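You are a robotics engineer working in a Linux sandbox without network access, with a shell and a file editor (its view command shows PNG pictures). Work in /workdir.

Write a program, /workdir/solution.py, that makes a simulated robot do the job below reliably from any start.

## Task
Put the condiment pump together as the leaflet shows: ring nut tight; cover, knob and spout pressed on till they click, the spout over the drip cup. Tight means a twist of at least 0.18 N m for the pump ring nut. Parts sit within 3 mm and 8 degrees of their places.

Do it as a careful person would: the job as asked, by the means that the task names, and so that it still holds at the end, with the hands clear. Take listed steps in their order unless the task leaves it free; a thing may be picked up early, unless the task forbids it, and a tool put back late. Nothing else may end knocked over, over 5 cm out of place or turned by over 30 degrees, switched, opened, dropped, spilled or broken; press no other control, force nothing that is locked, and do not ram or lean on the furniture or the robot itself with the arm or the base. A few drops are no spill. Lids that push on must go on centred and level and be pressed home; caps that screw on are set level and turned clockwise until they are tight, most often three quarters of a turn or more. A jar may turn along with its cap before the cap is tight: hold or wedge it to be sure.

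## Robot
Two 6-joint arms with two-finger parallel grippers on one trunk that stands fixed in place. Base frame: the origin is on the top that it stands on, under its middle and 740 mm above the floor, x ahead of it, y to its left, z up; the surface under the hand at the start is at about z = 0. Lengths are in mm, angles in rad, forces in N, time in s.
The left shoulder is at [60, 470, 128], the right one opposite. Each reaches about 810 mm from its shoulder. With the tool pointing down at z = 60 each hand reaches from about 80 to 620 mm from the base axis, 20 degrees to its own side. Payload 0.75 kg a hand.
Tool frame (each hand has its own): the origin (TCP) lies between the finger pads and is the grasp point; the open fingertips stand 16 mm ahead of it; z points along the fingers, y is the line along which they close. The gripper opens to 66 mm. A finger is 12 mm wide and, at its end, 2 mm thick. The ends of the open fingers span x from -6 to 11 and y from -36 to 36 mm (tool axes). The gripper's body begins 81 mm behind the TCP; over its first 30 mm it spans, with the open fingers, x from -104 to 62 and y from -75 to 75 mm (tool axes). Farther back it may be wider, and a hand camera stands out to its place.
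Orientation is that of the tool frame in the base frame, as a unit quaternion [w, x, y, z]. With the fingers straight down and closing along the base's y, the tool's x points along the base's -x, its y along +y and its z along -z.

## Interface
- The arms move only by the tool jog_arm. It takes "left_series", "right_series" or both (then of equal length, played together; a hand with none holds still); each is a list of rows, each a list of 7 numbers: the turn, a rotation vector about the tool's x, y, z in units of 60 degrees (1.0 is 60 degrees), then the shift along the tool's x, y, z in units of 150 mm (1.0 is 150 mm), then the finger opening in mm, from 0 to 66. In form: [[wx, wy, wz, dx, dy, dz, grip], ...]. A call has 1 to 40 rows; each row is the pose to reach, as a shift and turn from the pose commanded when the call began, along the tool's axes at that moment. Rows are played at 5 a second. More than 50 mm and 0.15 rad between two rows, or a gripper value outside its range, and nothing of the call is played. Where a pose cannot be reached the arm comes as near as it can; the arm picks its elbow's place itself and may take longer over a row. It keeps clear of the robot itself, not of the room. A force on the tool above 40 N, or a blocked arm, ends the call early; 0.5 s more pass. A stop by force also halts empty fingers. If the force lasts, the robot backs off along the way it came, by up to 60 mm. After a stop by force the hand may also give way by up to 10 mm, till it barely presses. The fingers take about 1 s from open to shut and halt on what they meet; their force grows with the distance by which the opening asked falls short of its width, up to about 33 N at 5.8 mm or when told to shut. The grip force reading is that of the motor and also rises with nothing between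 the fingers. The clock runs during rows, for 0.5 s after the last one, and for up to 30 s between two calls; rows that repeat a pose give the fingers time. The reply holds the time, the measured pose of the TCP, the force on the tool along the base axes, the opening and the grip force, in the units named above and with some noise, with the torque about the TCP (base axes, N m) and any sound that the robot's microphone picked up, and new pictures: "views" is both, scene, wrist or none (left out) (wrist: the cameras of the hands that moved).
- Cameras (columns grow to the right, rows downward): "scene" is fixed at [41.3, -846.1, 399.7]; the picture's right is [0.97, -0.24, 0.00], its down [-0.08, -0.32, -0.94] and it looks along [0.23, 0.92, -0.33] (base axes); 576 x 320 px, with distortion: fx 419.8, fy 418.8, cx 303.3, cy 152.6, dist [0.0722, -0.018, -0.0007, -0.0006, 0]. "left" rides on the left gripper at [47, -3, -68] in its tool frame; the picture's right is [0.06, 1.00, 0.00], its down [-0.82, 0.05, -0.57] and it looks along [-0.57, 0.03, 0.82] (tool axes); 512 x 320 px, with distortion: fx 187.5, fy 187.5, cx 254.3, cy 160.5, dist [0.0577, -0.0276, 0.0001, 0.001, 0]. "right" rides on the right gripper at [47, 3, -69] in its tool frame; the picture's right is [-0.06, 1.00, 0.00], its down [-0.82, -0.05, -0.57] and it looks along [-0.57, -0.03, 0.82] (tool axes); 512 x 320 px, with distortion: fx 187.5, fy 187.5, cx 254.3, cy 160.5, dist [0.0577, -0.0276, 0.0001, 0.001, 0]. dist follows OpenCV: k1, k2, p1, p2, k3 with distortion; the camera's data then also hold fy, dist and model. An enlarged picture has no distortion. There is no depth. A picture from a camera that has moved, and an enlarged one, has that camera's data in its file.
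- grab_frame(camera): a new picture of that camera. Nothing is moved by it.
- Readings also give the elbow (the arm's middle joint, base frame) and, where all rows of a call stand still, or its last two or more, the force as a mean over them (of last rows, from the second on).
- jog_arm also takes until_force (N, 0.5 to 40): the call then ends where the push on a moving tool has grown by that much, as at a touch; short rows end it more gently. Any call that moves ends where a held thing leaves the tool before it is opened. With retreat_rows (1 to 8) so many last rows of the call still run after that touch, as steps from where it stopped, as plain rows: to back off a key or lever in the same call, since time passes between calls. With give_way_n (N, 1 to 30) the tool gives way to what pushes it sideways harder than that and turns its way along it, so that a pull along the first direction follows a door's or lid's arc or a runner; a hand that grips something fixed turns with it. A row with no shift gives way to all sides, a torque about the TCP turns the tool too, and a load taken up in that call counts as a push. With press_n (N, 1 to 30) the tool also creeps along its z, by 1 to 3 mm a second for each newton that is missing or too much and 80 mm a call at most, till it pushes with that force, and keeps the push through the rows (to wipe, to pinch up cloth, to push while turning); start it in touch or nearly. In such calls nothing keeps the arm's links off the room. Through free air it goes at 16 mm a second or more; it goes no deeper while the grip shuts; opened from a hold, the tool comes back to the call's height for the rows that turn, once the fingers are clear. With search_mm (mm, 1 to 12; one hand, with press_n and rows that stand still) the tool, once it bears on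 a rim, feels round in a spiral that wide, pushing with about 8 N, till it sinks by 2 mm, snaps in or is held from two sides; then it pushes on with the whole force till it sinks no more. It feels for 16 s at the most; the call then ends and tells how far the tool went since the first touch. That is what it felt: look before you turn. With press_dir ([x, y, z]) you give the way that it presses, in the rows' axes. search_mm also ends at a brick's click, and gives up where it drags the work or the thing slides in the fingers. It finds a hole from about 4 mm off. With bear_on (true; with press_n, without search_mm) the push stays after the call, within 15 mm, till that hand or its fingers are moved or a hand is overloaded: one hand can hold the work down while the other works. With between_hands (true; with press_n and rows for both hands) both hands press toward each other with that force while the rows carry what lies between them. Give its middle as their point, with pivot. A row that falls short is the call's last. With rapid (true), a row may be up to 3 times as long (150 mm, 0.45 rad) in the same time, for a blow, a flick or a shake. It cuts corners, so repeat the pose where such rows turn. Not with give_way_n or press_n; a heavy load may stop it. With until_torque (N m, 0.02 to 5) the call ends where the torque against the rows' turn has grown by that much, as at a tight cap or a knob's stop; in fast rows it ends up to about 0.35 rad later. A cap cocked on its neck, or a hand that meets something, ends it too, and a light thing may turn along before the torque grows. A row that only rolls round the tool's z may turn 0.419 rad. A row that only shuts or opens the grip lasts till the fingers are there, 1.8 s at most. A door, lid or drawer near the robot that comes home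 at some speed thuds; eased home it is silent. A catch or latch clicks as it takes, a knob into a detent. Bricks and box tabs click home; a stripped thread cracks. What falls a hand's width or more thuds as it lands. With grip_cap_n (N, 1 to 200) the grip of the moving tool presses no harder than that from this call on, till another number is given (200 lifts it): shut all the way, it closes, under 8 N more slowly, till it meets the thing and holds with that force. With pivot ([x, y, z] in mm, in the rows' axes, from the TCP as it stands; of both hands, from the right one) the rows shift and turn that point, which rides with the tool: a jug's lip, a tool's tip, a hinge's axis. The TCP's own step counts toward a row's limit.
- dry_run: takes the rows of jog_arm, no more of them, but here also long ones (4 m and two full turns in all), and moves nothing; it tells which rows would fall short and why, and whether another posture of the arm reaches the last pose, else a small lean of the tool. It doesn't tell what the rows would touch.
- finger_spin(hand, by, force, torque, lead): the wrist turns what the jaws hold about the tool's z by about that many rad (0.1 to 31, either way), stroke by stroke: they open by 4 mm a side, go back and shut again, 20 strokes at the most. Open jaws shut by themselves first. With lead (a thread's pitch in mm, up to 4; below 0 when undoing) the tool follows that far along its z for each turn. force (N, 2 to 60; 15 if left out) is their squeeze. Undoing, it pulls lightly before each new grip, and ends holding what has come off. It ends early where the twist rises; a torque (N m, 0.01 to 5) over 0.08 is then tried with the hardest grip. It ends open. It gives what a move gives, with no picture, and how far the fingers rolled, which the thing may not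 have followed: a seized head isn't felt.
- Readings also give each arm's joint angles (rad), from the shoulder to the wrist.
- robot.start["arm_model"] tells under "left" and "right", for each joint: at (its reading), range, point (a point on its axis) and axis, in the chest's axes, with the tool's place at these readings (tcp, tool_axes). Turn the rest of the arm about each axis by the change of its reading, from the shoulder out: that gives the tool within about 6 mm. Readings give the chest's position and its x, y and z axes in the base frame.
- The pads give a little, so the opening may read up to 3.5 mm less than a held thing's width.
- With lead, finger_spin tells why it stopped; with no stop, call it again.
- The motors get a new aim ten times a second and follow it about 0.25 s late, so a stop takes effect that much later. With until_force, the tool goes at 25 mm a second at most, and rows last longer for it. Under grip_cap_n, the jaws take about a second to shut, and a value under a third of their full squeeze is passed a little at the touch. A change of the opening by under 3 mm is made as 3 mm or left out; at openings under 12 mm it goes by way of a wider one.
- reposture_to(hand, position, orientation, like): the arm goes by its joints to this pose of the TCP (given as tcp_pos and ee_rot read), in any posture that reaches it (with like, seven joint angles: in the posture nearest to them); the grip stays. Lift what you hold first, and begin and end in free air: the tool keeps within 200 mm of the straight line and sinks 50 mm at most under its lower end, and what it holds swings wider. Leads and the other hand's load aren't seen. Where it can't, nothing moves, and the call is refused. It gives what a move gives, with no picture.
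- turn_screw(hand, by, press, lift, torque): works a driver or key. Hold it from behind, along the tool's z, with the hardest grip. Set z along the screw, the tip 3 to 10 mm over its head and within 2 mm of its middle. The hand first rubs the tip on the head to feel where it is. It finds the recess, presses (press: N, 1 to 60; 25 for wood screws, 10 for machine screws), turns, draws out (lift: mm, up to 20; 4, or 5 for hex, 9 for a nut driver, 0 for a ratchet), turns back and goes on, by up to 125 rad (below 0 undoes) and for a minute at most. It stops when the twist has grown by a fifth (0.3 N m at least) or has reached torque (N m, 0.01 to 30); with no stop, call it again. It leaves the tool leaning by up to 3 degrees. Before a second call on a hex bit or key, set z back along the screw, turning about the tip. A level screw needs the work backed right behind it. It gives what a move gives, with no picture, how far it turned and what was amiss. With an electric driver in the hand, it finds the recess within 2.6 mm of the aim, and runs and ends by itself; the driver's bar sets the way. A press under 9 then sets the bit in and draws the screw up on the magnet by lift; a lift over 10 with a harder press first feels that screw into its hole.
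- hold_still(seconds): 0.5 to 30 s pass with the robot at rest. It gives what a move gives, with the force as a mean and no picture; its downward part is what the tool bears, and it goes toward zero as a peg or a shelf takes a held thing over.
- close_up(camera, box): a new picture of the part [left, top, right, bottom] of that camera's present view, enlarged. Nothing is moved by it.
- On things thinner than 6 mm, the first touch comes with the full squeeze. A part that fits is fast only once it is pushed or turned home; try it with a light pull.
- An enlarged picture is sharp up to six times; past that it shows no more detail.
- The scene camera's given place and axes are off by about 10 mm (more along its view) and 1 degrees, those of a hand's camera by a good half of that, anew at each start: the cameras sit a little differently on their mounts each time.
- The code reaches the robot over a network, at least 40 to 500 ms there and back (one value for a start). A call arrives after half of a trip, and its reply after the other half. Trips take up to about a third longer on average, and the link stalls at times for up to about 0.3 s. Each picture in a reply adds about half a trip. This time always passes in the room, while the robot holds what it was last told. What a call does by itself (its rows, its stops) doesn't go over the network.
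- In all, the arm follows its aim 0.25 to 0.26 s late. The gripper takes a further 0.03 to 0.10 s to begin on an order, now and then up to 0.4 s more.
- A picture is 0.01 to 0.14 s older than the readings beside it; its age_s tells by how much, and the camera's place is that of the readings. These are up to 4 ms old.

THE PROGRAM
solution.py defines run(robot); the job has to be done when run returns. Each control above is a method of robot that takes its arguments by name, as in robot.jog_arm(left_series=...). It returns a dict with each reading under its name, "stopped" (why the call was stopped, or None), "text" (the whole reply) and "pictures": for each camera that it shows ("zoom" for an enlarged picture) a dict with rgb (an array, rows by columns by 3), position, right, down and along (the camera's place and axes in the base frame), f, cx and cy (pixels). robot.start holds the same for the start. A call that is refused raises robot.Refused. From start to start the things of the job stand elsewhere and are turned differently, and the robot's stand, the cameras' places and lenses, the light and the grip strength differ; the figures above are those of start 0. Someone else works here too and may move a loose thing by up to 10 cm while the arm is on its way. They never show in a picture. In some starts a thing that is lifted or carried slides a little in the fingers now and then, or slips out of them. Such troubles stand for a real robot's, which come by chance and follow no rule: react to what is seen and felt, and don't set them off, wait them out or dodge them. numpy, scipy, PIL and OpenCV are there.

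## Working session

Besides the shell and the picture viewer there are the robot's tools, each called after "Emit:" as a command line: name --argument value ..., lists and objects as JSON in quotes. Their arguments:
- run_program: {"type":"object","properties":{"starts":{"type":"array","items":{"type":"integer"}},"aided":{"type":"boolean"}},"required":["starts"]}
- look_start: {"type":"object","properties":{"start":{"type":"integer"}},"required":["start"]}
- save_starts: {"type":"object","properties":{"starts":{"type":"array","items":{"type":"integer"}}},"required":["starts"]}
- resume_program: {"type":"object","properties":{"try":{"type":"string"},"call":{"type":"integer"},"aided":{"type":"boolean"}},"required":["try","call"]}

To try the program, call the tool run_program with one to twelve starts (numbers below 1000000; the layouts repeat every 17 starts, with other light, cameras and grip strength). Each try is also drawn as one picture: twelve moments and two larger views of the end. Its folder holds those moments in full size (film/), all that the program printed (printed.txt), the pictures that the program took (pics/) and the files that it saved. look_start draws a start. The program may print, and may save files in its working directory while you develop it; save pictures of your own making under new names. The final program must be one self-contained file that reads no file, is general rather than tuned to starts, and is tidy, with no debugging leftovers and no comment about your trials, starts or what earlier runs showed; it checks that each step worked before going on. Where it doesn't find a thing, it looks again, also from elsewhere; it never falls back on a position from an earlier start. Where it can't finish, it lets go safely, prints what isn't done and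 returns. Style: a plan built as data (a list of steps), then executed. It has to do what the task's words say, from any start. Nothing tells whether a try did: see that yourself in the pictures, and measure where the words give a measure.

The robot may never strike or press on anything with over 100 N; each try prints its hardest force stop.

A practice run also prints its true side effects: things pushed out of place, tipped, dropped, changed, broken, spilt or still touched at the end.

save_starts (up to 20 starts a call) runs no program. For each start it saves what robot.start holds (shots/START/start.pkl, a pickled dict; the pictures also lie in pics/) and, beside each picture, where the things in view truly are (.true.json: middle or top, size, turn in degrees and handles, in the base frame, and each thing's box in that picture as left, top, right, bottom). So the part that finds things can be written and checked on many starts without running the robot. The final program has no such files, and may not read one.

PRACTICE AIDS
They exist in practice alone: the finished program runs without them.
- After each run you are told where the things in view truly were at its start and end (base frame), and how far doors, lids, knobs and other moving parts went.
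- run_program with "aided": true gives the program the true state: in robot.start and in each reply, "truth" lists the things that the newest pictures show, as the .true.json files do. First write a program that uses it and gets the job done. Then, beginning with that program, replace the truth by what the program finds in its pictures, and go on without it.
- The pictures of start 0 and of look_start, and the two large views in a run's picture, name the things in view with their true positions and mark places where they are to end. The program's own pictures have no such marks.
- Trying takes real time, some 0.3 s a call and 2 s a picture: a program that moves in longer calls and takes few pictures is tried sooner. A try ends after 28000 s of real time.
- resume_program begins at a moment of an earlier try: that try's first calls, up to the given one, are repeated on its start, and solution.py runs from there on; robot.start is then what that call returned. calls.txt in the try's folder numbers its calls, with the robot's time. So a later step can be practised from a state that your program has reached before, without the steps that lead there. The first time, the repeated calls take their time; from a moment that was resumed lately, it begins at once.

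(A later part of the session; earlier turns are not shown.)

```bash
cd /workdir && cat src/p1_shapes.py
```

```text
"""Assemble the condiment pump with two arms.

The hand cameras match outline models of the parts to the edges in their pictures. One Kalman
filter turns these matches into the places of the parts and the errors of the arms. PLAN, at the
end of the file, lists the leaflet's steps; each is carried out, checked and, if need be, repeated.

Lengths are in mm and angles in rad. A pose is a 4 x 4 matrix, a twist is a shift and a turn.
"""
from dataclasses import dataclass
from functools import cached_property, partial
from itertools import product

import cv2
import numpy as np
from numpy.linalg import inv, norm
from scipy.spatial import ConvexHull, cKDTree
from scipy.spatial.transform import Rotation

DEG = np.pi / 180
X, Y, Z = np.eye(3)
EXACT = np.zeros((6, 6))


class Trouble(Exception):
    """A step did not go as it should."""


# ---------------------------------------------------------------- geometry

def pose(shift=(0, 0, 0), turn=(0, 0, 0)):
    result = np.eye(4)
    result[:3, :3] = cv2.Rodrigues(np.asarray(turn, float))[0]
    result[:3, 3] = shift
    return result


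def turned(axis, angle):
    return pose(turn=axis * angle)


def twisted(twist):
    return pose(twist[:3], twist[3:])


def twist_of(frame):
    return np.r_[frame[:3, 3], Rotation.from_matrix(frame[:3, :3]).as_rotvec()]


def moved(frame, points):
    return np.asarray(points) @ frame[:3, :3].T + frame[:3, 3]


def raised(frame, height):
    return pose(Z * height) @ frame


def unit(vectors):
    return vectors / np.maximum(norm(vectors, axis=-1, keepdims=True), 1e-9)


def wrapped(angle):
    return (angle + np.pi) % (2 * np.pi) - np.pi


def heading(vector):
    return np.arctan2(vector[1], vector[0])


def angle_between(a, b):
    return np.arccos(np.clip(unit(a) @ unit(b), -1, 1))


def adjoint(frame):
    """Matrix that takes a twist in the frame's own axes to the outer axes."""
    rotation = frame[:3, :3]
    result = np.kron(np.eye(2), rotation)
    result[:3, 3:] = np.cross(frame[:3, 3], rotation.T).T
    return result


def spread(shift, height, tilt, yaw):
    """Covariance of a pose, from its standard deviations in mm and degrees."""
    return np.diag(np.square([shift, shift, height, tilt * DEG, tilt * DEG, yaw * DEG]))


def steps_along(start, end, step, least=2, most=40):
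    count = int(np.clip(norm(np.subtract(end, start)) / step, least, most))
    return start + (np.arange(count)[:, None] + 0.5) / count * np.subtract(end, start)


def circle(radius, height, count):
    angles = np.linspace(0, 2 * np.pi, count, endpoint=False)
    ring = np.c_[np.cos(angles), np.sin(angles), np.zeros(count)]
    return ring * radius + Z * height, np.cross(Z, ring)


def stacked(pairs):
    pairs = list(pairs) + [(np.zeros((0, 3)),) * 2]
    return tuple(np.vstack(column) for column in zip(*pairs))


# ---------------------------------------------------------------- solids

class Solid:
    """A piece of a thing: its edges as seen from an eye, its inside and its surface points."""

    def edges(self, eye, step):
        raise NotImplementedError

    def inside(self, points):
        return np.zeros(points.shape[:-1], bool)

    def surface(self):
        return stacked(self.edges(eye * 1000, 4) for eye in (X, Y, Z))[0]


class Lathe(Solid):
    """A turned piece, given by its profile of (radius, height); blunt corners show no edge."""
    GRID = 8

    def __init__(self, profile, at=(0, 0), blunt=()):
        self.profile = np.array(profile, float)
        self.at = np.r_[at, 0.0]
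        self.blunt = blunt
        cells = np.round(self.profile * self.GRID + (0, 4)).astype(np.int32)
        filled = cv2.fillPoly(np.zeros(cells.max(0)[::-1] + 4, np.uint8), [cells], 1)
        self.filled = cv2.erode(filled, np.ones((5, 5), np.uint8)) > 0

    def inside(self, points):
        local = (points - self.at) * self.GRID
        rows = np.clip(local[..., 2] + 4.5, 0, self.filled.shape[0] - 1)
        columns = np.minimum(np.hypot(local[..., 0], local[..., 1]) + 0.5, self.filled.shape[1] - 1)
        return self.filled[rows.astype(int), columns.astype(int)]

    def edges(self, eye, step):
        eye = eye - self.at
        found = [circle(r, z, int(np.clip(2 * np.pi * r / step, 10, 110)))
                 for i, (r, z) in enumerate(self.profile) if r > 0 and i not in self.blunt]
        for (r0, z0), (r1, z1) in zip(self.profile, self.profile[1:]):
            if z1 - z0 < 3 or r0 == 0:
                continue
            cosine = (r0 + (r1 - r0) * (eye[2] - z0) / (z1 - z0)) / max(norm(eye[:2]), 1e-6)
            for side in (1, -1) if abs(cosine) < 0.95 else ():
                angle = heading(eye) + side * np.arccos(cosine)
                out = np.array([np.cos(angle), np.sin(angle), 0])
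                found.append(line(r0 * out + z0 * Z, r1 * out + z1 * Z, step))
        points, tangents = stacked(found)
        return points + self.at, tangents

    def surface(self):
        rings = np.vstack([self.profile] + [steps_along(a, b, 5, 0) for a, b in zip(self.profile, self.profile[1:])])
        return np.vstack([circle(r, z, int(1.5 * r) + 1)[0] for r, z in rings]) + self.at


def line(start, end, step):
    points = steps_along(start, end, step)
    return points, np.tile(unit(np.subtract(end, start)), (len(points), 1))


class Lines(Solid):
    def __init__(self, segments):
        self.segments = np.array(segments, float)

    def edges(self, eye, step):
        return stacked(line(start, end, step) for start, end in self.segments)


class Plate(Lines):
    """A flat rectangle with round corners, or only the rim of one."""
    CORNER = 15

    def __init__(self, size, heights, at=(0, 0), rim=np.inf):
        self.half, self.top, self.rim = np.array(size) / 2, heights[-1], rim
        self.at = np.r_[at, 0.0]
        (x, y), corner = self.half, self.CORNER
        sides = [[(corner - x, y), (x - corner, y)], [(x, corner - y), (x, y - corner)]]
        super().__init__([[np.r_[np.multiply(end, sign), z] + self.at for end in side]
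                          for side in sides for sign in (1, -1) for z in heights])

    def inside(self, points):
        local = points - self.at
        depth = self.CORNER - norm(np.maximum(np.abs(local[..., :2]) - self.half + self.CORNER, 0), axis=-1)
        return (depth > 0.3) & (depth < self.rim) & (local[..., 2] < self.top - 0.2) & (local[..., 2] > -1)

    def surface(self):
        x, y = np.meshgrid(*[np.linspace(-half, half, int(half / 2)) for half in self.half])
        points = np.c_[x.ravel(), y.ravel(), np.full(x.size, self.top)]
        return points[(self.half - np.abs(points[:, :2])).min(1) < self.rim] + self.at


class Arch(Solid):
    """A pipe that rises, runs along x and points down again."""

    def __init__(self, radius, start, top, reach, end, bend):
        self.radius, self.low, self.bend = radius, max(start, end), bend
        self.corner = np.array([reach / 2 - bend, top - bend])
        angles = np.linspace(0, np.pi / 2, 8)
        rising = [(bend - bend * np.cos(a), 0, top - bend + bend * np.sin(a)) for a in angles]
        self.path = np.array([(0, 0, start)] + rising + [(reach - x, 0, z) for x, _, z in rising[::-1]]
                             + [(reach, 0, end)])
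        self.run = np.r_[0, np.cumsum(norm(np.diff(self.path, axis=0), axis=1))]

    def inside(self, points):
        u = np.abs(points[..., 0] - self.path[-1, 0] / 2) - self.corner[0]
        v = points[..., 2] - self.corner[1]
        off = np.hypot(np.maximum(u, 0), np.maximum(v, 0)) + np.minimum(np.maximum(u, v), 0) - self.bend
        return (np.hypot(off, points[..., 1]) < self.radius - 0.3) & (points[..., 2] > self.low + 0.2)

    def edges(self, eye, step):
        along = np.linspace(0, self.run[-1], int(np.clip(self.run[-1] / step, 12, 120)))
        middle = np.column_stack([np.interp(along, self.run, column) for column in self.path.T])
        tangents = unit(np.gradient(middle, axis=0))
        across = unit(np.cross(tangents, eye - middle)) * self.radius
        mouth, round_mouth = circle(self.radius, 0, int(np.clip(30 / step, 8, 30)))
        return stacked([(middle + across, tangents), (middle - across, tangents), (mouth + self.path[-1], round_mouth)])


class Sphere(Solid):
    def __init__(self, radius):
        self.radius = radius

    def edges(self, eye, step):
        sight = eye - Z * self.radius
        sine = self.radius / norm(sight)
        points, tangents = circle(self.radius * np.sqrt(1 - sine ** 2), self.radius * sine, 40)
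        facing = Rotation.align_vectors(unit(sight), Z)[0]
        return facing.apply(points) + Z * self.radius, facing.apply(tangents)


class Block:
    """A convex piece of the hand."""

    def __init__(self, corners):
        self.corners = np.array(corners, float)
        self.planes = np.unique(ConvexHull(self.corners).equations.round(4), axis=0)

    def distance(self, points):
        return (points @ self.planes[:, :3].T + self.planes[:, 3]).max(-1)

    def hides(self, eye, points, margin):
        start = self.planes[:, :3] @ eye + self.planes[:, 3] - margin
        slope = (points - eye) @ self.planes[:, :3].T + 1e-9
        crossing = -start / slope
        enter = np.where(slope < 0, crossing, 0).max(1, initial=0)
        return enter < np.where(slope > 0, crossing, 1).min(1, initial=1)


def box(xs, ys, zs):
    return [(x, y, z) for x in xs for y in ys for z in zs]


# ---------------------------------------------------------------- the hand and the things

WIDE_OPEN = 66.0
FINGER = (box((-2, 9), (0, 2), (16,)) + box((-21, 19), (1, 24), (-35,))
          + box((-32, 21), (1, 25), (-50,)) + box((-30, 12), (1, 25), (-81,)))
FINGERS = {side: Block(np.multiply(FINGER, (1, side, 1))) for side in (1, -1)}
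FINGER_EDGES = np.array([[(8.3, 2.2, 14.5), (14.1, 14.8, -14.6)], [(7.2, 0, 15.4), (-0.3, -0.1, 15.1)],
                         [(-1.9, 0, 14.3), (-12.4, 2.9, -14.8)]])
PALM = [Block(box((-36, 14), (-75, 75), (-115, -81))), Block(box((0, 62), (-18, 18), (-108, -79))),
        Block(box((-104, -20), (-34, 34), (-140, -81))), Block(box((-52, 22), (-46, 46), (-230, -110)))]


def hand_blocks(gap):
    """The hand's pieces, each with its shift in the tool's axes."""
    return [(block, Y * side * gap / 2) for side, block in FINGERS.items()] + [(block, 0 * Y) for block in PALM]


def peg(radius, top, at):
    return Lathe([(0, TRAY_FLOOR), (radius, TRAY_FLOOR), (radius, top), (0, top)], at)


def ring(inner, outer, foot, top, at=(0, 0)):
    return Lathe([(inner, foot), (outer, foot), (outer, top), (inner, top)], at)


TRAY_FLOOR = 4
TRAY = Plate((329.5, 278.5), (1.5, 10.5), rim=6)
CUP_RING = (99.8, 0)
NIPPLE = (44, 0)

SOLIDS = {
    "blue tray": [TRAY, ring(15.7, 19.4, TRAY_FLOOR, 30, (55, 55)), ring(3.6, 7.4, TRAY_FLOOR, 18.2, (-100, 60)),
                  peg(6.4, 20.2, (-30, 60))],
    "green tray": [TRAY, ring(12.1, 15, TRAY_FLOOR, 16, (55, 74.7)), peg(4, 16, (45, -85))],
    "jar": [Lathe([(0, 12), (55, 12), (55, 112), (52.2, 112), (52.2, 14), (0, 14)], blunt=(4,)),
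            ring(22.5, 25.5, 12, 18, CUP_RING), Plate((200, 130), (2.3, 11), (35, 0))],
    "cover": [Lathe([(49, 0), (51.5, 0), (51.5, 8), (58, 8), (58, 12.2), (18.9, 12.2), (18.9, 32.2), (15.8, 32.2),
                     (15.3, 30), (15.3, 8), (49, 8)], blunt=(8,)),
              Lathe([(0, 12), (5, 12.2), (5, 23.5), (3.8, 24.4), (0, 24.4)], NIPPLE)],
    "barrel": [Lathe([(0, 0), (13.5, 0), (14.4, 1), (14.4, 105), (18.5, 105), (18.5, 115), (12.1, 115),
                      (11, 112), (11, 5), (0, 5)], blunt=(1, 7, 8))],
    "ball": [Sphere(7)],
    "spring": [ring(8.05, 9.65, 1.5, 54.2)],
    "plunger": [Lathe([(0, 0), (10.25, 0), (10.25, 24), (9, 25), (6, 25), (6, 78.5), (4, 79), (4, 88.7),
                       (3.2, 90), (0, 90)], blunt=(3, 6, 7))],
    "nut": [Lathe([(20, 0), (25.25, 0), (25.25, 25), (6.55, 25), (6.55, 21), (20, 21)], blunt=(4, 5))],
    "collar": [Lathe([(6.7, 0), (12.5, 0), (12.5, 16), (7.5, 16), (6.7, 14.5)], blunt=(4,))],
    "knob": [Lathe([(0, 0), (11, 0), (11, 12.5), (19.9, 12.5), (19.9, 23.6), (18, 26), (0, 27)], blunt=(5,))],
    "cup": [Lathe([(0, 0), (19.5, 0), (20.4, 1), (20.5, 30), (17.4, 30), (17.4, 3), (0, 3)], blunt=(1,))],
    "spout": [Lathe([(5, 0), (9.35, 0), (9.35, 25.7), (7.5, 28.5), (4.6, 28.5)]), Arch(4.65, 28.5, 51.7, 56, 29.7, 12.1)],
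}
```

```bash
cd /workdir && cat src/p2_vision.py src/p3_belief.py
```

```text
# ---------------------------------------------------------------- pictures

def sample(image, pixels):
    pixels = pixels.astype(np.float32)
    return cv2.remap(image, pixels[..., 0], pixels[..., 1], cv2.INTER_LINEAR)


def camera_pose(data):
    result = pose(data["position"])
    result[:3, :3] = Rotation.from_matrix(np.c_[data["right"], data["down"], data["along"]]).as_matrix()
    return result


class Picture:
    """A picture with its lens, and the edges in it."""
    DIRECTIONS = 8

    def __init__(self, data):
        self.rgb = data["rgb"]
        self.size = np.array(self.rgb.shape[1::-1])
        self.focal = np.array([data["f"], data.get("fy", data["f"])])
        self.middle = np.array([data["cx"], data["cy"]])
        self.distortion = data.get("dist")
        self.maps = {}

    def project(self, points):
        """Pixels of points that are given in the camera's axes."""
        flat = points[..., :2] / np.maximum(points[..., 2:], 1)
        if self.distortion is not None:
            k1, k2, p1, p2, _ = self.distortion
            square = np.minimum((flat ** 2).sum(-1, keepdims=True), 2.8)
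            mixed = 2 * flat @ (p2, p1)
            flat = flat * (1 + k1 * square + k2 * square ** 2 + mixed[..., None]) + square * (p2, p1)
        return flat * self.focal + self.middle

    def shows(self, points, border=3):
        pixels = self.project(points)
        return (points[..., 2] > 15) & ((pixels > border) & (pixels < self.size - 1 - border)).all(-1)

    def normals(self, points, tangents):
        pixels = self.project(points)
        return pixels, unit(self.project(points + 0.05 * tangents) - pixels)[..., ::-1] * (-1, 1)

    @cached_property
    def smooth(self):
        return cv2.GaussianBlur(self.rgb.astype(np.float32), (0, 0), 1.0)

    @cached_property
    def gradients(self):
        return [cv2.Sobel(self.smooth, -1, *order, scale=1 / 8) for order in ((1, 0), (0, 1))]

    @cached_property
    def faint(self):
        """Edge strength that just stands out from the grain."""
        return max(2.0, 2.2 * float(np.quantile(norm(self.gradients[0][::3, ::3], axis=-1), 0.4)))

    @staticmethod
    def strength(dx, dy, nx, ny):
        across, along = dx * nx + dy * ny, dy * nx - dx * ny
        size = [np.sqrt(np.einsum("...i,...i", part, part)) for part in (across, along)]
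        return np.maximum(size[0] - 0.6 * size[1], 0)

    def nearest_edges(self, pixels, normals, gate):
        """For each pixel the offset of the likeliest edge along its normal, and a weight up to 1."""
        reach = int(2.5 * gate) + 3
        offsets = np.arange(-reach, reach + 1)
        places = pixels[:, None] + offsets[:, None] * normals[:, None]
        profile = self.strength(*[sample(g, places) for g in self.gradients], *normals.T[:, :, None, None])
        before, peak, after = profile[:, :-2], profile[:, 1:-1], profile[:, 2:]
        exact = offsets[1:-1] + np.clip((before - after) / np.minimum(before - 2 * peak + after, -1e-6) / 2, -1, 1)
        weight = ((peak >= before) & (peak > after)) * peak ** 2 / (peak ** 2 + self.faint ** 2)
        weight = weight * np.exp(-0.5 * (exact / gate) ** 2)
        best = np.arange(len(pixels)), weight.argmax(1)
        return exact[best], weight[best]

    def edge_map(self, slack):
        """For each direction, how surely such an edge runs within slack pixels of each pixel."""
        if slack not in self.maps:
            if slack == 0:
                angles = np.arange(self.DIRECTIONS) * np.pi / self.DIRECTIONS
                layers = [self.strength(*self.gradients, float(np.cos(a)), float(np.sin(a))) ** 2 for a in angles]
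                layers = [layer / (layer + (2 * self.faint) ** 2) for layer in layers]
            else:
                disc = cv2.getStructuringElement(cv2.MORPH_ELLIPSE, (2 * (slack // 2) + 1,) * 2)
                layers = [cv2.GaussianBlur(cv2.dilate(layer, disc), (0, 0), 0.5 * slack) for layer in self.edge_map(0)]
            self.maps[slack] = np.array(layers, np.float32)
        return self.maps[slack]

    def support(self, points, tangents, slack):
        """Mean edge support of outlines (one in each row of points) with the given tangents."""
        normals = self.normals(points[len(points) // 2], tangents)[1]
        layer = np.round(np.arctan2(normals[:, 1], normals[:, 0]) * self.DIRECTIONS / np.pi).astype(int)
        pixels = self.project(points) + 0.5
        within = np.clip(pixels, 0, self.size - 1)
        cells = within.astype(int)
        values = self.edge_map(slack)[layer % self.DIRECTIONS, cells[..., 1], cells[..., 0]]
        return np.where((pixels == within).all(-1), values, 0.1).mean(-1)


# ---------------------------------------------------------------- matching an outline

RAY = np.r_[np.arange(0.8, 8, 0.9), np.arange(8, 150, 2.5)]


def unhidden(solids, eye, points):
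    rays = points[:, None] + RAY[:, None] * unit(eye - points)[:, None]
    return ~np.any([solid.inside(rays).any(1) for solid in solids], axis=0)


def outline(solids, eye, step):
    """Points and tangents of the edges of a thing that an eye sees, all in the thing's axes."""
    points, tangents = stacked(solid.edges(eye, step) for solid in solids)
    seen = unhidden(solids, eye, points)
    return points[seen], tangents[seen]


@dataclass
class Match:
    """A thing's pose as a picture shows it: a twist from the expected pose, and what backs it."""
    twist: np.ndarray
    information: np.ndarray
    pull: np.ndarray
    quality: float
    merit: float


def edge_slopes(picture, view, points, tangents):
    """Pixels and normals of an outline, and how far a twist of the thing shifts each edge point."""
    seen = moved(view, points)
    pixels, normals = picture.normals(seen, tangents @ view[:3, :3].T)
    depth = np.maximum(seen[:, 2:], 1)
    slope = np.c_[normals, -(normals * seen[:, :2] / depth).sum(1)] * picture.focal[0] / depth @ view[:3, :3]
    return pixels, normals, np.c_[slope, np.cross(points, slope)]


def refine(picture, view, points, tangents, covariance, twist, gates):
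    """Pull an outline onto the nearest edges, within ever narrower gates."""
    stiffness = inv(covariance)
    for gate in gates:
        pixels, normals, slopes = edge_slopes(picture, view @ twisted(twist), points, tangents)
        offsets, weights = picture.nearest_edges(pixels, normals, gate)
        information = slopes.T @ (slopes * weights[:, None]) / gate ** 2
        pull = slopes.T @ (weights * offsets) / gate ** 2
        step = np.linalg.solve(information + stiffness, pull - stiffness @ twist)
        pull = pull + information @ twist
        twist = twist_of(twisted(twist) @ twisted(step))
    quality = weights.mean()
    return Match(twist, information, pull, quality, quality - 0.004 * twist @ stiffness @ twist)


def likely_twists(picture, view, points, tangents, covariance, width):
    """The few best places of an outline that may lie width pixels off, by a random search."""
    random = np.random.default_rng(0)
    few = slice(None, None, len(points) // 90 + 1)
    points, tangents = points[few], tangents[few] @ view[:3, :3].T
    root = np.linalg.cholesky(covariance)
    best, scale, count = np.zeros((1, 6)), 1.3, 2500
    while True:
        draws = np.vstack([best, best[random.integers(len(best), size=count)] + scale * random.normal(size=(count, 6))])
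        draws[len(draws) // 2] = best[0]
        twists = draws @ root.T
        placed = points @ Rotation.from_rotvec(twists[:, 3:]).as_matrix().transpose(0, 2, 1) + twists[:, None, :3]
        slack = int(2 ** np.clip(np.round(np.log2(width * scale / 4)), 0, 4))
        merit = picture.support(moved(view, placed), tangents, slack) - 0.003 * (draws ** 2).sum(1)
        best = draws[np.argsort(-merit)[:40]]
        scale, count = scale * 0.45, 1200
        if width * scale < 2:
            return best[[0, 2, 6, 15, 35]] @ root.T


def match(picture, view, visible, covariance):
    """Find a thing near its expected pose view; visible gives its outline for a pose."""
    points, tangents = visible(view)
    if len(points) < 12:
        return None
    slopes = edge_slopes(picture, view, points, tangents)[2]
    width = np.sqrt(((slopes @ covariance) * slopes).sum(1).mean())
    starts = [np.zeros(6)]
    if width > 2:
        starts += list(likely_twists(picture, view, points, tangents, covariance, width))
    best = max((refine(picture, view, points, tangents, covariance, start, (3, 2, 1.5, 1.2)) for start in starts),
               key=lambda found: found.merit)
    points, tangents = visible(view @ twisted(best.twist))
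    if len(points) < 12:
        return None
    return refine(picture, view, points, tangents, covariance, best.twist, (1.5, 1.2, 1.2, 1.2))


# ---------------------------------------------------------------- what is known, and how well

class Belief:
    """A Kalman filter over the small errors of all frames, six numbers to a slot."""
    SIZE = 6 * 26

    def __init__(self):
        self.covariance = np.zeros((self.SIZE, self.SIZE))
        self.frames = []
        self.slots = iter([slice(i, i + 6) for i in range(0, self.SIZE, 6)])

    def reset(self, slot, covariance, kept=0.0):
        """Forget what is known of a slot, but for the share that is kept."""
        self.covariance[slot] *= kept
        self.covariance[:, slot] *= kept
        self.covariance[slot, slot] += (1 - kept ** 2) * covariance

    def update(self, slopes, information, pull):
        shared = self.covariance @ slopes.T
        gain = shared @ inv(np.eye(6) + information @ slopes @ shared)
        covariance = self.covariance - gain @ information @ shared.T
        self.covariance = (covariance + covariance.T) / 2
        for frame in self.frames:
            frame.correct(gain @ pull)


class Frame:
    """An uncertain pose, which rides on its parent frame or stands in the room."""

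    def __init__(self, belief, parent=None, local=np.eye(4), covariance=EXACT):
        self.belief, self.slot = belief, next(belief.slots)
        belief.frames.append(self)
        self.put(parent, local, covariance)

    def put(self, parent, local, covariance):
        self.parent, self.local = parent, local
        self.belief.reset(self.slot, covariance)

    def loosen(self, covariance):
        self.belief.covariance[self.slot, self.slot] += covariance

    def correct(self, error):
        self.local = self.local @ twisted(error[self.slot])

    @property
    def pose(self):
        return self.parent.pose @ self.local if self.parent else self.local

    @property
    def slopes(self):
        """How each error of the belief shifts and turns this frame, in the room's axes."""
        result = self.parent.slopes if self.parent else np.zeros((6, Belief.SIZE))
        result[:, self.slot] += adjoint(self.pose)
        return result

    def slopes_from(self, other):
        return adjoint(inv(self.pose)) @ (self.slopes - (other.slopes if other else 0))

    def doubt(self, other):
        """Covariance of this frame's pose relative to another, in its own axes."""
        slopes = self.slopes_from(other)
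        return slopes @ self.belief.covariance @ slopes.T

    def attach(self, parent):
        """Ride on another parent from now on."""
        change = np.eye(Belief.SIZE)
        change[self.slot] = self.slopes_from(parent)
        self.belief.covariance = change @ self.belief.covariance @ change.T
        self.parent, self.local = parent, inv(parent.pose) @ self.pose if parent else self.pose


# ---------------------------------------------------------------- the arms

LINKS = ((Z, 0), (Y, 305.85), (Y, 300.02), (X, 0), (Y, 0), (X, 199.8))
LIMITS = np.array([(-2.9, 2.9), (-3.0, -0.22), (0.3, 2.8), (-2.95, 2.95), (0.3, 2.12), (-2.95, 2.95)])
STIFFNESS = np.array([43, 265, 227, 10.4, 37, 10.4]) * 1000
PLAY = np.array([3, 3, 6, 2.5, 2.5, 2.2]) / 1000
PLAY_BY_LOAD = np.array([0, 1, 0, 0, 0, 0]) / 1000
DROOP = np.array([0, 1.9, 2.4, 0, 0, 0]) / 1000
DOWN = turned(Y, np.pi)


def link_poses(joints):
    """Poses of the six joints and of the tool, from the shoulder."""
    frame, frames = np.eye(4), []
    for (axis, length), angle in zip(LINKS, joints):
        frames.append(frame @ turned(axis, angle))
        frame = frames[-1] @ pose(X * length)
    return frames + [frame @ turned(Y, np.pi / 2)]


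def joint_twists(joints):
    frames = np.array(link_poses(joints)[:6])
    axes = np.einsum("ijk,ik->ij", frames[:, :3, :3], [axis for axis, _ in LINKS])
    return np.c_[np.cross(frames[:, :3, 3], axes), axes].T


def joint_torques(joints, force, point):
    """Torques (N mm) with which the joints put a force on a point, given from the shoulder."""
    return np.r_[force, np.cross(point, force)] @ joint_twists(joints)


def weight_torques(joints):
    """Torques (N m) of the arm's own weight."""
    _, shoulder, elbow, wrist, _, _, tool = link_poses(joints)
    middles = [(shoulder + elbow)[:3, 3] / 2, (elbow + wrist)[:3, 3] / 2, moved(tool, (-10, 0, -110))]
    wrenches = np.c_[np.tile(-Z, (3, 1)), np.cross(middles, -Z)] * 0.0085
    return (wrenches @ joint_twists(joints) * (np.arange(6) <= np.c_[[1, 2, 5]])).sum(0)


def solve_joints(tool):
    """Joint angles for a tool pose that is given from the shoulder, elbow up."""
    upper, fore, hand = (length for _, length in LINKS if length)
    wrist = tool[:3, 3] - hand * tool[:3, 2]
    elbow = np.arccos(np.clip((wrist @ wrist - upper ** 2 - fore ** 2) / (2 * upper * fore), -1, 1))
    shoulder = -np.arctan2(wrist[2], norm(wrist[:2])) - np.arctan2(fore * np.sin(elbow), upper + fore * np.cos(elbow))
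    rest = turned(Y, -shoulder - elbow) @ turned(Z, -heading(wrist)) @ tool @ turned(Y, -np.pi / 2)
    return np.array([heading(wrist), shoulder, elbow, np.arctan2(rest[1, 0], -rest[2, 0]),
                     np.arccos(np.clip(rest[0, 0], -1, 1)), np.arctan2(rest[0, 1], rest[0, 2])])


class Linkage(Frame):
    """The end of an arm whose joints are off their readings, partly by a sag under its weight."""

    def __init__(self, belief, shoulder):
        self.slot, self.sag_slot = next(belief.slots), next(belief.slots)
        self.belief, self.parent = belief, shoulder
        self.offsets, self.sag = np.zeros(6), np.zeros(6)
        belief.frames.append(self)
        belief.reset(self.slot, np.diag(np.square([1.6, 0.8, 1.3, 2.2, 1.6, 1.8]) * DEG ** 2))
        belief.reset(self.sag_slot, np.diag(np.square([0.01, 0.06, 0.3, 0.5, 0.5, 0.5]) * DEG ** 2))
        self.set_joints(np.zeros(6))

    def set_joints(self, joints):
        self.joints, self.load = joints, weight_torques(joints)
        self.correct(np.zeros(Belief.SIZE))

    def correct(self, error):
        self.offsets = self.offsets + error[self.slot]
        self.sag = self.sag + error[self.sag_slot]
        self.true_joints = self.joints + self.offsets + self.sag * self.load
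        self.local = link_poses(self.true_joints)[-1]

    @property
    def slopes(self):
        result = self.parent.slopes
        twists = adjoint(self.parent.pose) @ joint_twists(self.true_joints)
        result[:, self.slot] += twists
        result[:, self.sag_slot] += twists * self.load
        return result


class Arm:
    """One arm with its hand and camera. Its joints lag behind their commands by a play."""
    SLOP = spread(0.5, 0.5, 0.1, 0.1)

    def __init__(self, robot, belief, side):
        self.robot, self.side, start = robot, side, robot.start
        self.origin = pose(np.add(start["arm_model"][side]["point"][1], start["chest position"]))
        self.shoulder = Frame(belief, None, self.origin, spread(1, 1, 0.05, 0.05))
        self.linkage = Linkage(belief, self.shoulder)
        self.tool = Frame(belief, self.linkage, covariance=self.SLOP)
        mount = inv(self.reading(start)) @ camera_pose(start["pictures"][side])
        self.camera = Frame(belief, self.tool, mount, spread(4.5, 4.5, 0.5, 0.5))
        self.lens = Picture(start["pictures"][side])
        self.play_scale, self.lag = np.ones(6), np.zeros(6)
        self.held, self.opening = None, WIDE_OPEN
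        self.read(start)

    @property
    def joints(self):
        return self.linkage.joints

    @property
    def play(self):
        return self.play_scale * (PLAY + PLAY_BY_LOAD * self.linkage.load)

    def reading(self, reply):
        result = pose(reply[self.side + "_tcp_pos"])
        result[:3, :3] = Rotation.from_quat(np.roll(reply[self.side + "_ee_rot"], -1)).as_matrix()
        return result

    def read(self, reply):
        joints = solve_joints(inv(self.origin) @ self.reading(reply))
        kept = 0.97 * np.exp(-norm(joints - self.joints) / 0.5)
        self.linkage.set_joints(joints)
        self.tool.local = twisted(kept * twist_of(self.tool.local))
        self.tool.belief.reset(self.tool.slot, self.SLOP, kept)
        self.gap = reply[self.side + "_finger_gap"]
        self.reply = reply

    def joints_for(self, tool):
        """The readings at which the tool truly has this pose, or None where it is out of reach."""
        joints = solve_joints(inv(self.shoulder.pose) @ tool @ inv(self.tool.local))
        if (joints < LIMITS[:, 0] - 0.1).any() or (joints > LIMITS[:, 1] + 0.1).any() or joints[2] < 0.2:
            return None
        joints = joints - self.linkage.offsets
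        joints = joints - self.linkage.sag * weight_torques(joints)
        return joints if ((joints > LIMITS[:, 0]) & (joints < LIMITS[:, 1])).all() else None

    def tool_at(self, joints):
        true_joints = joints + self.linkage.offsets + self.linkage.sag * weight_torques(joints)
        return self.shoulder.pose @ link_poses(true_joints)[-1] @ self.tool.local

    def command(self, commands, **options):
        """Play joint commands, one to a row; the first is the one that holds now."""
        poses = [link_poses(joints - DROOP * weight_torques(joints))[-1] for joints in commands]
        before = self.joints
        for first in range(0, len(poses) - 1, 22):
            twists = [twist_of(inv(poses[first]) @ later) for later in poses[first + 1:first + 23]]
            rows = [[*(twist[3:] / (60 * DEG)).tolist(), *(twist[:3] / 150).tolist(), self.opening] for twist in twists]
            self.read(self.robot.jog_arm(**{self.side + "_series": rows}, **options))
            if self.reply["stopped"]:
                self.lag = np.zeros(6)
                return
        self.lag = self.lag + commands[-1] - commands[0] - (self.joints - before)

    def follow(self, path, speed=30, free=True, push=np.zeros(6), rest=2):
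        """Lead the joints through the postures of a path, at so many mm a row.

        Each joint's play is taken up before it is to move. push gives joint torques for the end.
        """
        commands, here, lag = [self.joints + self.lag], self.joints, np.clip(self.lag, -self.play, self.play)
        for goal in path:
            lag = np.where(np.abs(goal - here) > 3e-4, np.sign(goal - here) * self.play, lag)
            commands += eased(commands[-1], goal + lag + push / STIFFNESS, speed)
            here = goal
        before, lag_before = self.joints, self.lag
        self.command(commands + commands[-1:] * rest)
        if free and not self.reply["stopped"]:
            self.learn_play(self.joints - before, lag_before, lag)

    def learn_play(self, travel, lag_before, lag_meant):
        """In free air a joint that moves lags by just its play."""
        moving = np.abs(travel) > 8e-4
        if np.abs(travel).max() < 0.06:
            turned_back = moving & (lag_before * lag_meant < -0.9 * self.play ** 2)
            excess = turned_back * (self.lag * np.sign(lag_meant) / self.play - 1)
            self.play_scale = np.clip(self.play_scale * (1 + 0.2 * excess), 0.4, 1.8)
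        self.lag = np.where(moving, np.sign(lag_meant) * self.play, np.clip(self.lag, -self.play, self.play))

    def line(self, tool, **options):
        """Move the tool straight to a pose."""
        start = self.tool.pose
        twist = twist_of(inv(start) @ tool)
        count = int(norm(twist[:3]) / 20 + norm(twist[3:]) / 0.15) + 1
        path = [self.joints_for(start @ twisted(twist * (i + 1) / count)) for i in range(count)]
        if path[-1] is None:
            raise Trouble(f"the {self.side} hand can't reach its aim")
        self.follow([joints for joints in path if joints is not None], **{"speed": 10, **options})

    def grip(self, opening, **options):
        self.opening = float(np.clip(opening, 0, WIDE_OPEN))
        self.command([self.joints + self.lag] * 4, **options)


def eased(start, goal, speed):
    """Joint commands from start to goal, gentle at both ends if there are many."""
    ends = link_poses(start)[-1], link_poses(goal)[-1]
    length = max(norm(ends[1][:3, 3] - ends[0][:3, 3]), np.abs(goal - start) @ (330, 330, 330, 220, 220, 220) * 0.8)
    count = int(length / speed) + 1
    shares = np.arange(1, count + 1) / count
    if count > 3:
        shares = np.cumsum(np.r_[0.3, 0.7, np.ones(count - 2), 0.7, 0.3]) / count
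    return [start + share * (goal - start) for share in shares]
```

```bash
cd /workdir && cat src/p4_bench.py src/p5_search.py
```

```text
# ---------------------------------------------------------------- the bench: things, room to move, looking

class Thing(Frame):
    def __init__(self, belief, name, solids):
        super().__init__(belief)
        self.name, self.solids, self.found = name, solids, False
        self.surface = np.vstack([solid.surface() for solid in solids])
        self.middle = (self.surface.max(0) + self.surface.min(0)) / 2
        self.radius = norm(self.surface - self.middle, axis=1).max()

    @property
    def cloud(self):
        return moved(self.pose, self.surface)

    @property
    def centre(self):
        return moved(self.pose, self.middle)

    def hides(self, eye, points):
        """Which of the points this thing hides from an eye, all in the room's axes."""
        sight, offset = unit(eye - points), self.centre - points
        depth = (sight * offset).sum(1)
        near = (norm(offset, axis=1) ** 2 - depth ** 2 < self.radius ** 2) & (depth > -self.radius)
        hidden = np.zeros(len(points), bool)
        if near.any():
            hidden[near] = ~unhidden(self.solids, *(moved(inv(self.pose), part) for part in (eye, points[near])))
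        return hidden


HAND_SURFACE = np.vstack([steps_along(a, b, 25, 1) + shift for block, shift in hand_blocks(WIDE_OPEN)
                          for i, a in enumerate(block.corners[-8:]) for b in block.corners[:i + 1]])
POLE = np.vstack([circle(radius, height, 24)[0] for height in range(0, 700, 15)
                  for radius in [85 if height < 110 else 55]])
LEAFLET = np.array([(0.33 * z, y, z) for y in range(-230, 231, 10) for z in range(0, 281, 10)])
UNKNOWN_HEIGHT = 130


class Bench:
    """The arms and the things, with the room that they leave."""

    def __init__(self, robot):
        self.robot, self.belief = robot, Belief()
        self.arms = [Arm(robot, self.belief, side) for side in ("left", "right")]
        self.things = {name: Thing(self.belief, name, solids) for name, solids in SOLIDS.items()}
        self.trays = [self.things["blue tray"], self.things["green tray"]]
        self.surveyed = False

    def other(self, arm):
        return self.arms[arm is self.arms[0]]

    @property
    def known(self):
        return [thing for thing in self.things.values() if thing.found]

    def floor(self, points):
        """Height of the table or the tray under each point."""
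        height = np.zeros(len(points))
        for tray in self.trays:
            if tray.found:
                height[(np.abs(moved(inv(tray.pose), points)[:, :2]) < TRAY.half).all(1)] = TRAY_FLOOR
        return height

    @property
    def far_edge(self):
        return max(tray.pose[0, 3] for tray in self.trays) + TRAY.half[0] + 3

    def fixtures(self):
        """Points on the camera pole and on the leaflet, which stands behind the trays."""
        if not all(tray.found for tray in self.trays):
            return POLE
        return np.vstack([POLE, LEAFLET + (self.far_edge, np.mean([tray.pose[1, 3] for tray in self.trays]), 0)])

    def obstacles(self, *leaving_out):
        return np.vstack([self.fixtures()] + [thing.cloud for thing in self.known if thing not in leaving_out])

    @staticmethod
    def arm_cloud(arm, joints):
        elbow, wrist = (moved(arm.shoulder.pose, link[:3, 3]) for link in link_poses(joints)[2:4])
        forearm = steps_along(elbow, wrist, 25)[:, None] + 35 * np.vstack([np.eye(3), -np.eye(3)])
        return np.vstack([moved(arm.tool_at(joints), HAND_SURFACE), forearm.reshape(-1, 3)])

    def hand_room(self, tool, gap, obstacles):
        """Distance from the hand at this pose to the nearest obstacle or the floor."""
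        blocks = hand_blocks(gap)
        corners = moved(tool, np.vstack([block.corners + shift for block, shift in blocks]))
        room = (corners[:, 2] - (self.floor(corners) if self.surveyed else UNKNOWN_HEIGHT)).min()
        near = obstacles[((obstacles > corners.min(0) - 40) & (obstacles < corners.max(0) + 40)).all(1)]
        local = moved(inv(tool), near)
        return min(room, 40, *(block.distance(local - shift).min(initial=40) for block, shift in blocks))

    def route(self, arm, goal):
        """Postures that lead an arm, and what it holds, to a goal with room to spare."""
        other = self.other(arm)
        obstacles = np.vstack([self.obstacles(arm.held), self.arm_cloud(other, other.joints)])
        tree = cKDTree(obstacles)

        def room(joints):
            tool = arm.tool_at(joints)
            result = self.hand_room(tool, arm.gap, obstacles)
            if arm.held:
                cloud = moved(tool @ arm.held.local, arm.held.surface[::3])
                result = min(result, cloud[:, 2].min() - TRAY_FLOOR, tree.query(cloud, distance_upper_bound=40)[0].min())
            return result

        def clear(path):
            postures = np.vstack([steps_along(a, b, 0.04, 1, 200) for a, b in zip(path, path[1:])])
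            from_ends = [norm(postures - end, axis=1) for end in (path[0], path[-1])]
            needed = np.minimum(np.minimum(*[spare - 3 + 60 * away for spare, away in zip(at_ends, from_ends)]), 25)
            return all(room(postures[i]) > needed[i] for i in random.permutation(len(postures)))

        random = np.random.default_rng(0)
        at_ends = room(arm.joints), room(goal)
        for attempt in range(300):
            boldness = min(attempt / 30, 1.5)
            vias = [end + boldness * random.normal((0, -0.3, 0.15, 0, 0.1, 0), (0.15, 0.15, 0.2, 0.1, 0.2, 0.1))
                    for end in (arm.joints, goal)[:2 * (attempt > 0)]]
            path = [arm.joints, *np.clip(np.reshape(vias, (-1, 6)), *LIMITS.T), goal]
            if clear(path):
                return path[1:]
        raise Trouble(f"no free way for the {arm.side} arm")

    def travel(self, arm, goal):
        arm.follow(self.route(arm, goal))
        if arm.reply["stopped"]:
            raise Trouble(f"the {arm.side} arm was stopped: {arm.reply['stopped']}")

    def vantage(self, arm, target, azimuth, elevation, distance, obstacles=None, room=30):
        """A posture from which the camera sees a point, as nearly as may be in the given way."""
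        other = self.other(arm)
        obstacles = np.vstack([self.obstacles(arm.held), self.arm_cloud(other, other.joints) if obstacles is None
                               else obstacles])
        changes = product(range(-12, 13), range(-2, 5), range(-1, 5))
        for turn, rise, back in sorted(changes, key=lambda change: norm(np.multiply(change, (0.7, 1, 1)))):
            sight = pose(target, Z * (azimuth + turn * 15 * DEG)) @ DOWN @ turned(Y, elevation + (rise * 8 - 90) * DEG)
            tool = sight @ pose(-Z * distance * 1.15 ** back, Y * 20 * DEG) @ pose(-arm.camera.local[:3, 3])
            joints = arm.joints_for(tool)
            if joints is not None and self.hand_room(tool, WIDE_OPEN, obstacles) > room:
                return joints
        raise Trouble(f"no place for the {arm.side} camera")

    def photograph(self, arm, points=None, margin=12):
        """A picture from a hand's camera, enlarged round the points if some are given."""
        if points is None:
            return Picture(self.robot.grab_frame(camera=arm.side)["pictures"][arm.side])
        lens, seen = arm.lens, moved(inv(arm.camera.pose), points)
        seen = seen[lens.shows(seen, 0)]
        if not len(seen):
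            return self.photograph(arm)
        pixels, scale = lens.project(seen), lens.focal[0] / np.median(seen[:, 2])
        share = ((np.ptp(pixels, axis=0) + 2 * margin * scale) / lens.size).max()
        half = lens.size / 2 * np.clip(max(share, 0.17 * scale), 1 / 6, 0.99)
        middle = np.clip((pixels.max(0) + pixels.min(0)) / 2, half, lens.size - half)
        frame = np.round(np.r_[middle - half, middle + half]).astype(int).tolist()
        return Picture(self.robot.close_up(camera=arm.side, box=frame)["pictures"]["zoom"])

    def in_sight(self, arm, points, leaving_out=None):
        """Which points neither a hand nor a known thing hides from an arm's camera."""
        eye = arm.camera.pose[:3, 3]
        hidden = [thing.hides(eye, points) for thing in self.known if thing is not leaving_out]
        for hand in self.arms:
            local_eye, local = (moved(inv(hand.tool.pose), part) for part in (eye, points))
            blocks = hand_blocks(hand.gap)[:2 if hand is arm else None]
            hidden += [block.hides(local_eye - shift, local - shift, 1.0) for block, shift in blocks]
        return ~np.any(hidden, axis=0)

    def visible_outline(self, arm, picture, thing, view):
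        step = 5 * norm(moved(view, thing.middle)) / picture.focal[0]
        points, tangents = outline(thing.solids, inv(view)[:3, 3], step)
        shown = picture.shows(moved(view, points))
        shown[shown] = self.in_sight(arm, moved(arm.camera.pose @ view, points[shown]), thing)
        return points[shown], tangents[shown]

    def compare(self, arm, picture, thing, outline_of=None):
        """Match a thing in a picture near where it is believed to be."""
        return match(picture, inv(arm.camera.pose) @ thing.pose,
                     outline_of or partial(self.visible_outline, arm, picture, thing),
                     thing.doubt(arm.camera) + spread(0.2, 0.2, 0.1, 0.1))

    def accept(self, arm, thing, found, coarseness=1):
        """Let a match move the belief; no picture counts as finer than a floor."""
        damping = inv(np.eye(6) + found.information @ spread(0.1, 0.1, 0.12, 0.15) * coarseness ** 2)
        self.belief.update(thing.slopes_from(arm.camera), damping @ found.information, damping @ found.pull)

    def register(self, arm, picture, thing, coarseness=1):
        """Whether a picture shows a thing about where it is believed to be; None if it is hidden."""
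        found = self.compare(arm, picture, thing)
        if found is None:
            return None
        if found.quality > GOOD_MATCH:
            self.accept(arm, thing, found, coarseness)
        return found.quality > GOOD_MATCH

    def calibrate_fingers(self, arm):
        """Find the camera's place on its hand from the edges of the fingers."""
        lines = Lines([edge * (1, side, 1) + Y * side * arm.gap / 2 for edge in FINGER_EDGES for side in (1, -1)])
        points, tangents = lines.edges(None, 1)
        picture = self.photograph(arm, moved(arm.tool.pose, points), 8)
        found = self.compare(arm, picture, arm.tool, lambda view: (points, tangents))
        if found.quality > 0.6:
            self.accept(arm, arm.tool, found, 3)


GOOD_MATCH = 0.4


# ---------------------------------------------------------------- finding the things

def tray_mask(picture, tray):
    red, green, blue = picture.smooth.transpose(2, 0, 1)
    excess = blue - np.maximum(red, 0.8 * green) if tray.name == "blue tray" else green - np.maximum(red, blue)
    return np.clip(excess / (red + green + blue + 30) * 20 - 0.3, 0, 1)


def ground_grid(middle, reach, step):
    x, y = np.meshgrid(*[np.arange(at - reach, at + reach + 0.1, step) for at in middle[:2]])
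    return np.c_[x.ravel(), y.ravel(), np.zeros(x.size)]


def outward(arm, point):
    return heading(point[:2] - arm.origin[:2, 3])


def find_tray(bench, arm, tray):
    """Find a tray by its colour, in front of an arm, and align the arm's camera with it."""
    aim = np.array([320, 0.65 * arm.origin[1, 3], 0])
    for attempt in range(5):
        bench.travel(arm, bench.vantage(arm, aim, attempt * 0.3, 70 * DEG, 380))
        picture = bench.photograph(arm)
        mask, ground = tray_mask(picture, tray), ground_grid(aim, 350, 4)
        seen = moved(inv(arm.camera.pose), ground)
        values = sample(mask, picture.project(seen)[None])[0] * picture.shows(seen)
        cells = (values > 0.5).reshape(2 * [int(len(ground) ** 0.5)]).astype(np.uint8)
        count, labels, stats, _ = cv2.connectedComponentsWithStats(cv2.morphologyEx(cells, cv2.MORPH_OPEN, np.ones((3, 3))))
        if count < 2:
            continue
        patch = ground[labels.ravel() == 1 + stats[1:, cv2.CC_STAT_AREA].argmax(), :2]
        middle, _, angle = cv2.minAreaRect(patch.astype(np.float32))
        aim = np.r_[middle, 0]
        tray.put(None, pose(aim, Z * wrapped(4 * angle * DEG) / 4), spread(20, 0.1, 0.02, 4))
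        picture.smooth = np.dstack([100 * mask] * 3)
        found = bench.compare(arm, picture, tray, lambda view: outline([TRAY], inv(view)[:3, 3], 6))
        if found and found.quality > 0.5:
            bench.accept(arm, tray, found, 12)
            tray.found = True
            return
    raise Trouble(f"the {tray.name} is not to be seen")


def calibrate(bench, arm, tray):
    """Learn an arm's errors by looking at its tray from several sides."""
    views = [((0, 0), 30, 65, 320), ((0, 0), -60, 60, 300), ((-60, 0), 80, 65, 280), ((40, 0), 0, 40, 280),
             ((0, 0), -110, 70, 300)]
    sign = np.sign(arm.origin[1, 3])
    for (x, y), azimuth, elevation, distance in views:
        aim = moved(tray.pose, (x, y, 0))
        bench.travel(arm, bench.vantage(arm, aim, sign * azimuth * DEG, elevation * DEG, distance))
        bench.register(arm, bench.photograph(arm), tray, 5)
        bench.register(arm, bench.photograph(arm, aim[None], 110), tray, 5)
        bench.calibrate_fingers(arm)
        arm.grip(arm.opening - 12)
    arm.grip(WIDE_OPEN)


def yaws(step):
    return [turned(Z, angle * DEG) for angle in np.arange(0, 360, step)]


def resting(thing, turn):
    """The pose in which a thing, turned so, touches the floor with its middle over the origin."""
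    middle = moved(turn, thing.middle) if abs(turn[2, 2]) < 0.9 else np.zeros(3)
    return pose(-np.r_[middle[:2], moved(turn, thing.surface)[:, 2].min()]) @ turn


def rests(thing, fallen):
    """The poses in which a thing may be met, with how far it may lean from them (degrees)."""
    if thing.name == "spout":
        leans = [turned(Y, 7 * DEG)] + [turned(X, side * 90 * DEG) for side in (1, -1)]
        return [(yaw @ resting(thing, lean), 6) for lean in leans for yaw in yaws(12)]
    if thing.name == "jar":
        return [(yaw, 0.05) for yaw in yaws(15)]
    found = [(np.eye(4), 2 if thing.name == "plunger" else 0.2)]
    if fallen and thing.name != "ball":
        found += [(yaw @ resting(thing, turned(Y, 90 * DEG)), 4) for yaw in yaws(12) if thing.name != "cover"]
        found += [(resting(thing, turned(Y, np.pi)), 1)]
    return found


def scan(bench, arm, picture, thing, poses, places, step, count):
    """Edge support of a thing for each pose at each place; places lie step mm apart."""
    to_camera, eye = inv(arm.camera.pose), arm.camera.pose[:3, 3]
    scores = np.zeros((len(poses), len(places)))
    tiles = np.unique(np.floor((places - places.min(0))[:, :2] / 70), axis=0, return_inverse=True)[1]
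    for tile in range(tiles.max() + 1):
        here = places[tiles == tile]
        grain = norm(here.mean(0) - eye) / picture.focal[0]
        slack = int(2 ** np.clip(np.round(np.log2(0.7 * step / grain)), 0, 4))
        for i, rest in enumerate(poses):
            points, tangents = outline(thing.solids, moved(inv(rest), eye - here.mean(0)), 10 * thing.radius / count)
            scores[i, tiles == tile] = picture.support(moved(to_camera, moved(rest, points) + here[:, None]),
                                                       tangents @ (to_camera @ rest)[:3, :3].T, slack)
    return scores


def has_tone(picture, thing, points):
    """Whether points in the camera's axes have the colour of a thing."""
    colours = sample(picture.smooth, picture.project(points)[None])[0]
    light = colours.max(1) / np.quantile(picture.smooth[::8, ::8].max(-1), 0.8)
    grey = np.ptp(colours, axis=1) < 0.25 * colours.max(1) + 8
    tones = {"red": colours[:, 0] > 1.4 * colours[:, 1:].max(1) + 5, "dark": grey & (light < 0.65),
             "pale": grey & (light > 0.55)}
    return tones.get(TONES.get(thing.name), light > 0)


TONES = {"cup": "red", "collar": "red", "nut": "dark", "knob": "dark", "ball": "pale"}


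def candidates(bench, arm, picture, thing, aim, reach, fallen):
    """The likeliest poses of a thing near a point, each with its score and its lean."""
    places = ground_grid(aim, reach, 3)
    places[:, 2] = bench.floor(places)
    middles = places + Z * thing.middle[2] * (not fallen and thing.name != "spout")
    seen = moved(inv(arm.camera.pose), middles)
    keep = picture.shows(seen, 10) & has_tone(picture, thing, seen) & (places[:, 0] < bench.far_edge)
    taken = cKDTree(bench.obstacles(thing, *bench.trays)[:, :2])
    keep[keep] = taken.query(places[keep, :2])[0] > np.abs(thing.surface[:, 1]).max() - 3
    if not keep.any():
        return []
    places, options = places[keep], rests(thing, fallen)
    scores = scan(bench, arm, picture, thing, [rest for rest, _ in options], places, 3, 50)
    found = []
    for _ in range(2):
        i, j = np.unravel_index(scores.argmax(), scores.shape)
        found.append((scores[i, j], pose(places[j]) @ options[i][0], options[i][1]))
        scores[:, norm(places - places[j], axis=1) < 10] = 0
    return found


def suppose(thing, guess, lean):
    """Put a thing where a scan sees it."""
    upright = abs(guess[2, 2]) > 0.9
    yaw = 4 if thing.name in KEYED or not upright else 0.01
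    own_axes = adjoint(inv(guess) @ pose(guess[:3, 3]))
    thing.put(None, guess, own_axes @ spread(3, 0.3 + 0.7 * lean, lean, yaw) @ own_axes.T)


KEYED = ("jar", "cover", "spout")


def examine(bench, arm, thing, guess, lean):
    """Take a close look at a supposed thing; gives the match, if any."""
    suppose(thing, guess, lean)
    picture = bench.photograph(arm, thing.cloud)
    if thing.name == "cover":
        scores = scan(bench, arm, picture, thing, yaws(6), ground_grid(guess[:3, 3], 2, 1) + Z * guess[2, 3], 2, 400)
        suppose(thing, guess @ yaws(6)[scores.max(1).argmax()], lean)
    return bench.compare(arm, picture, thing)
```

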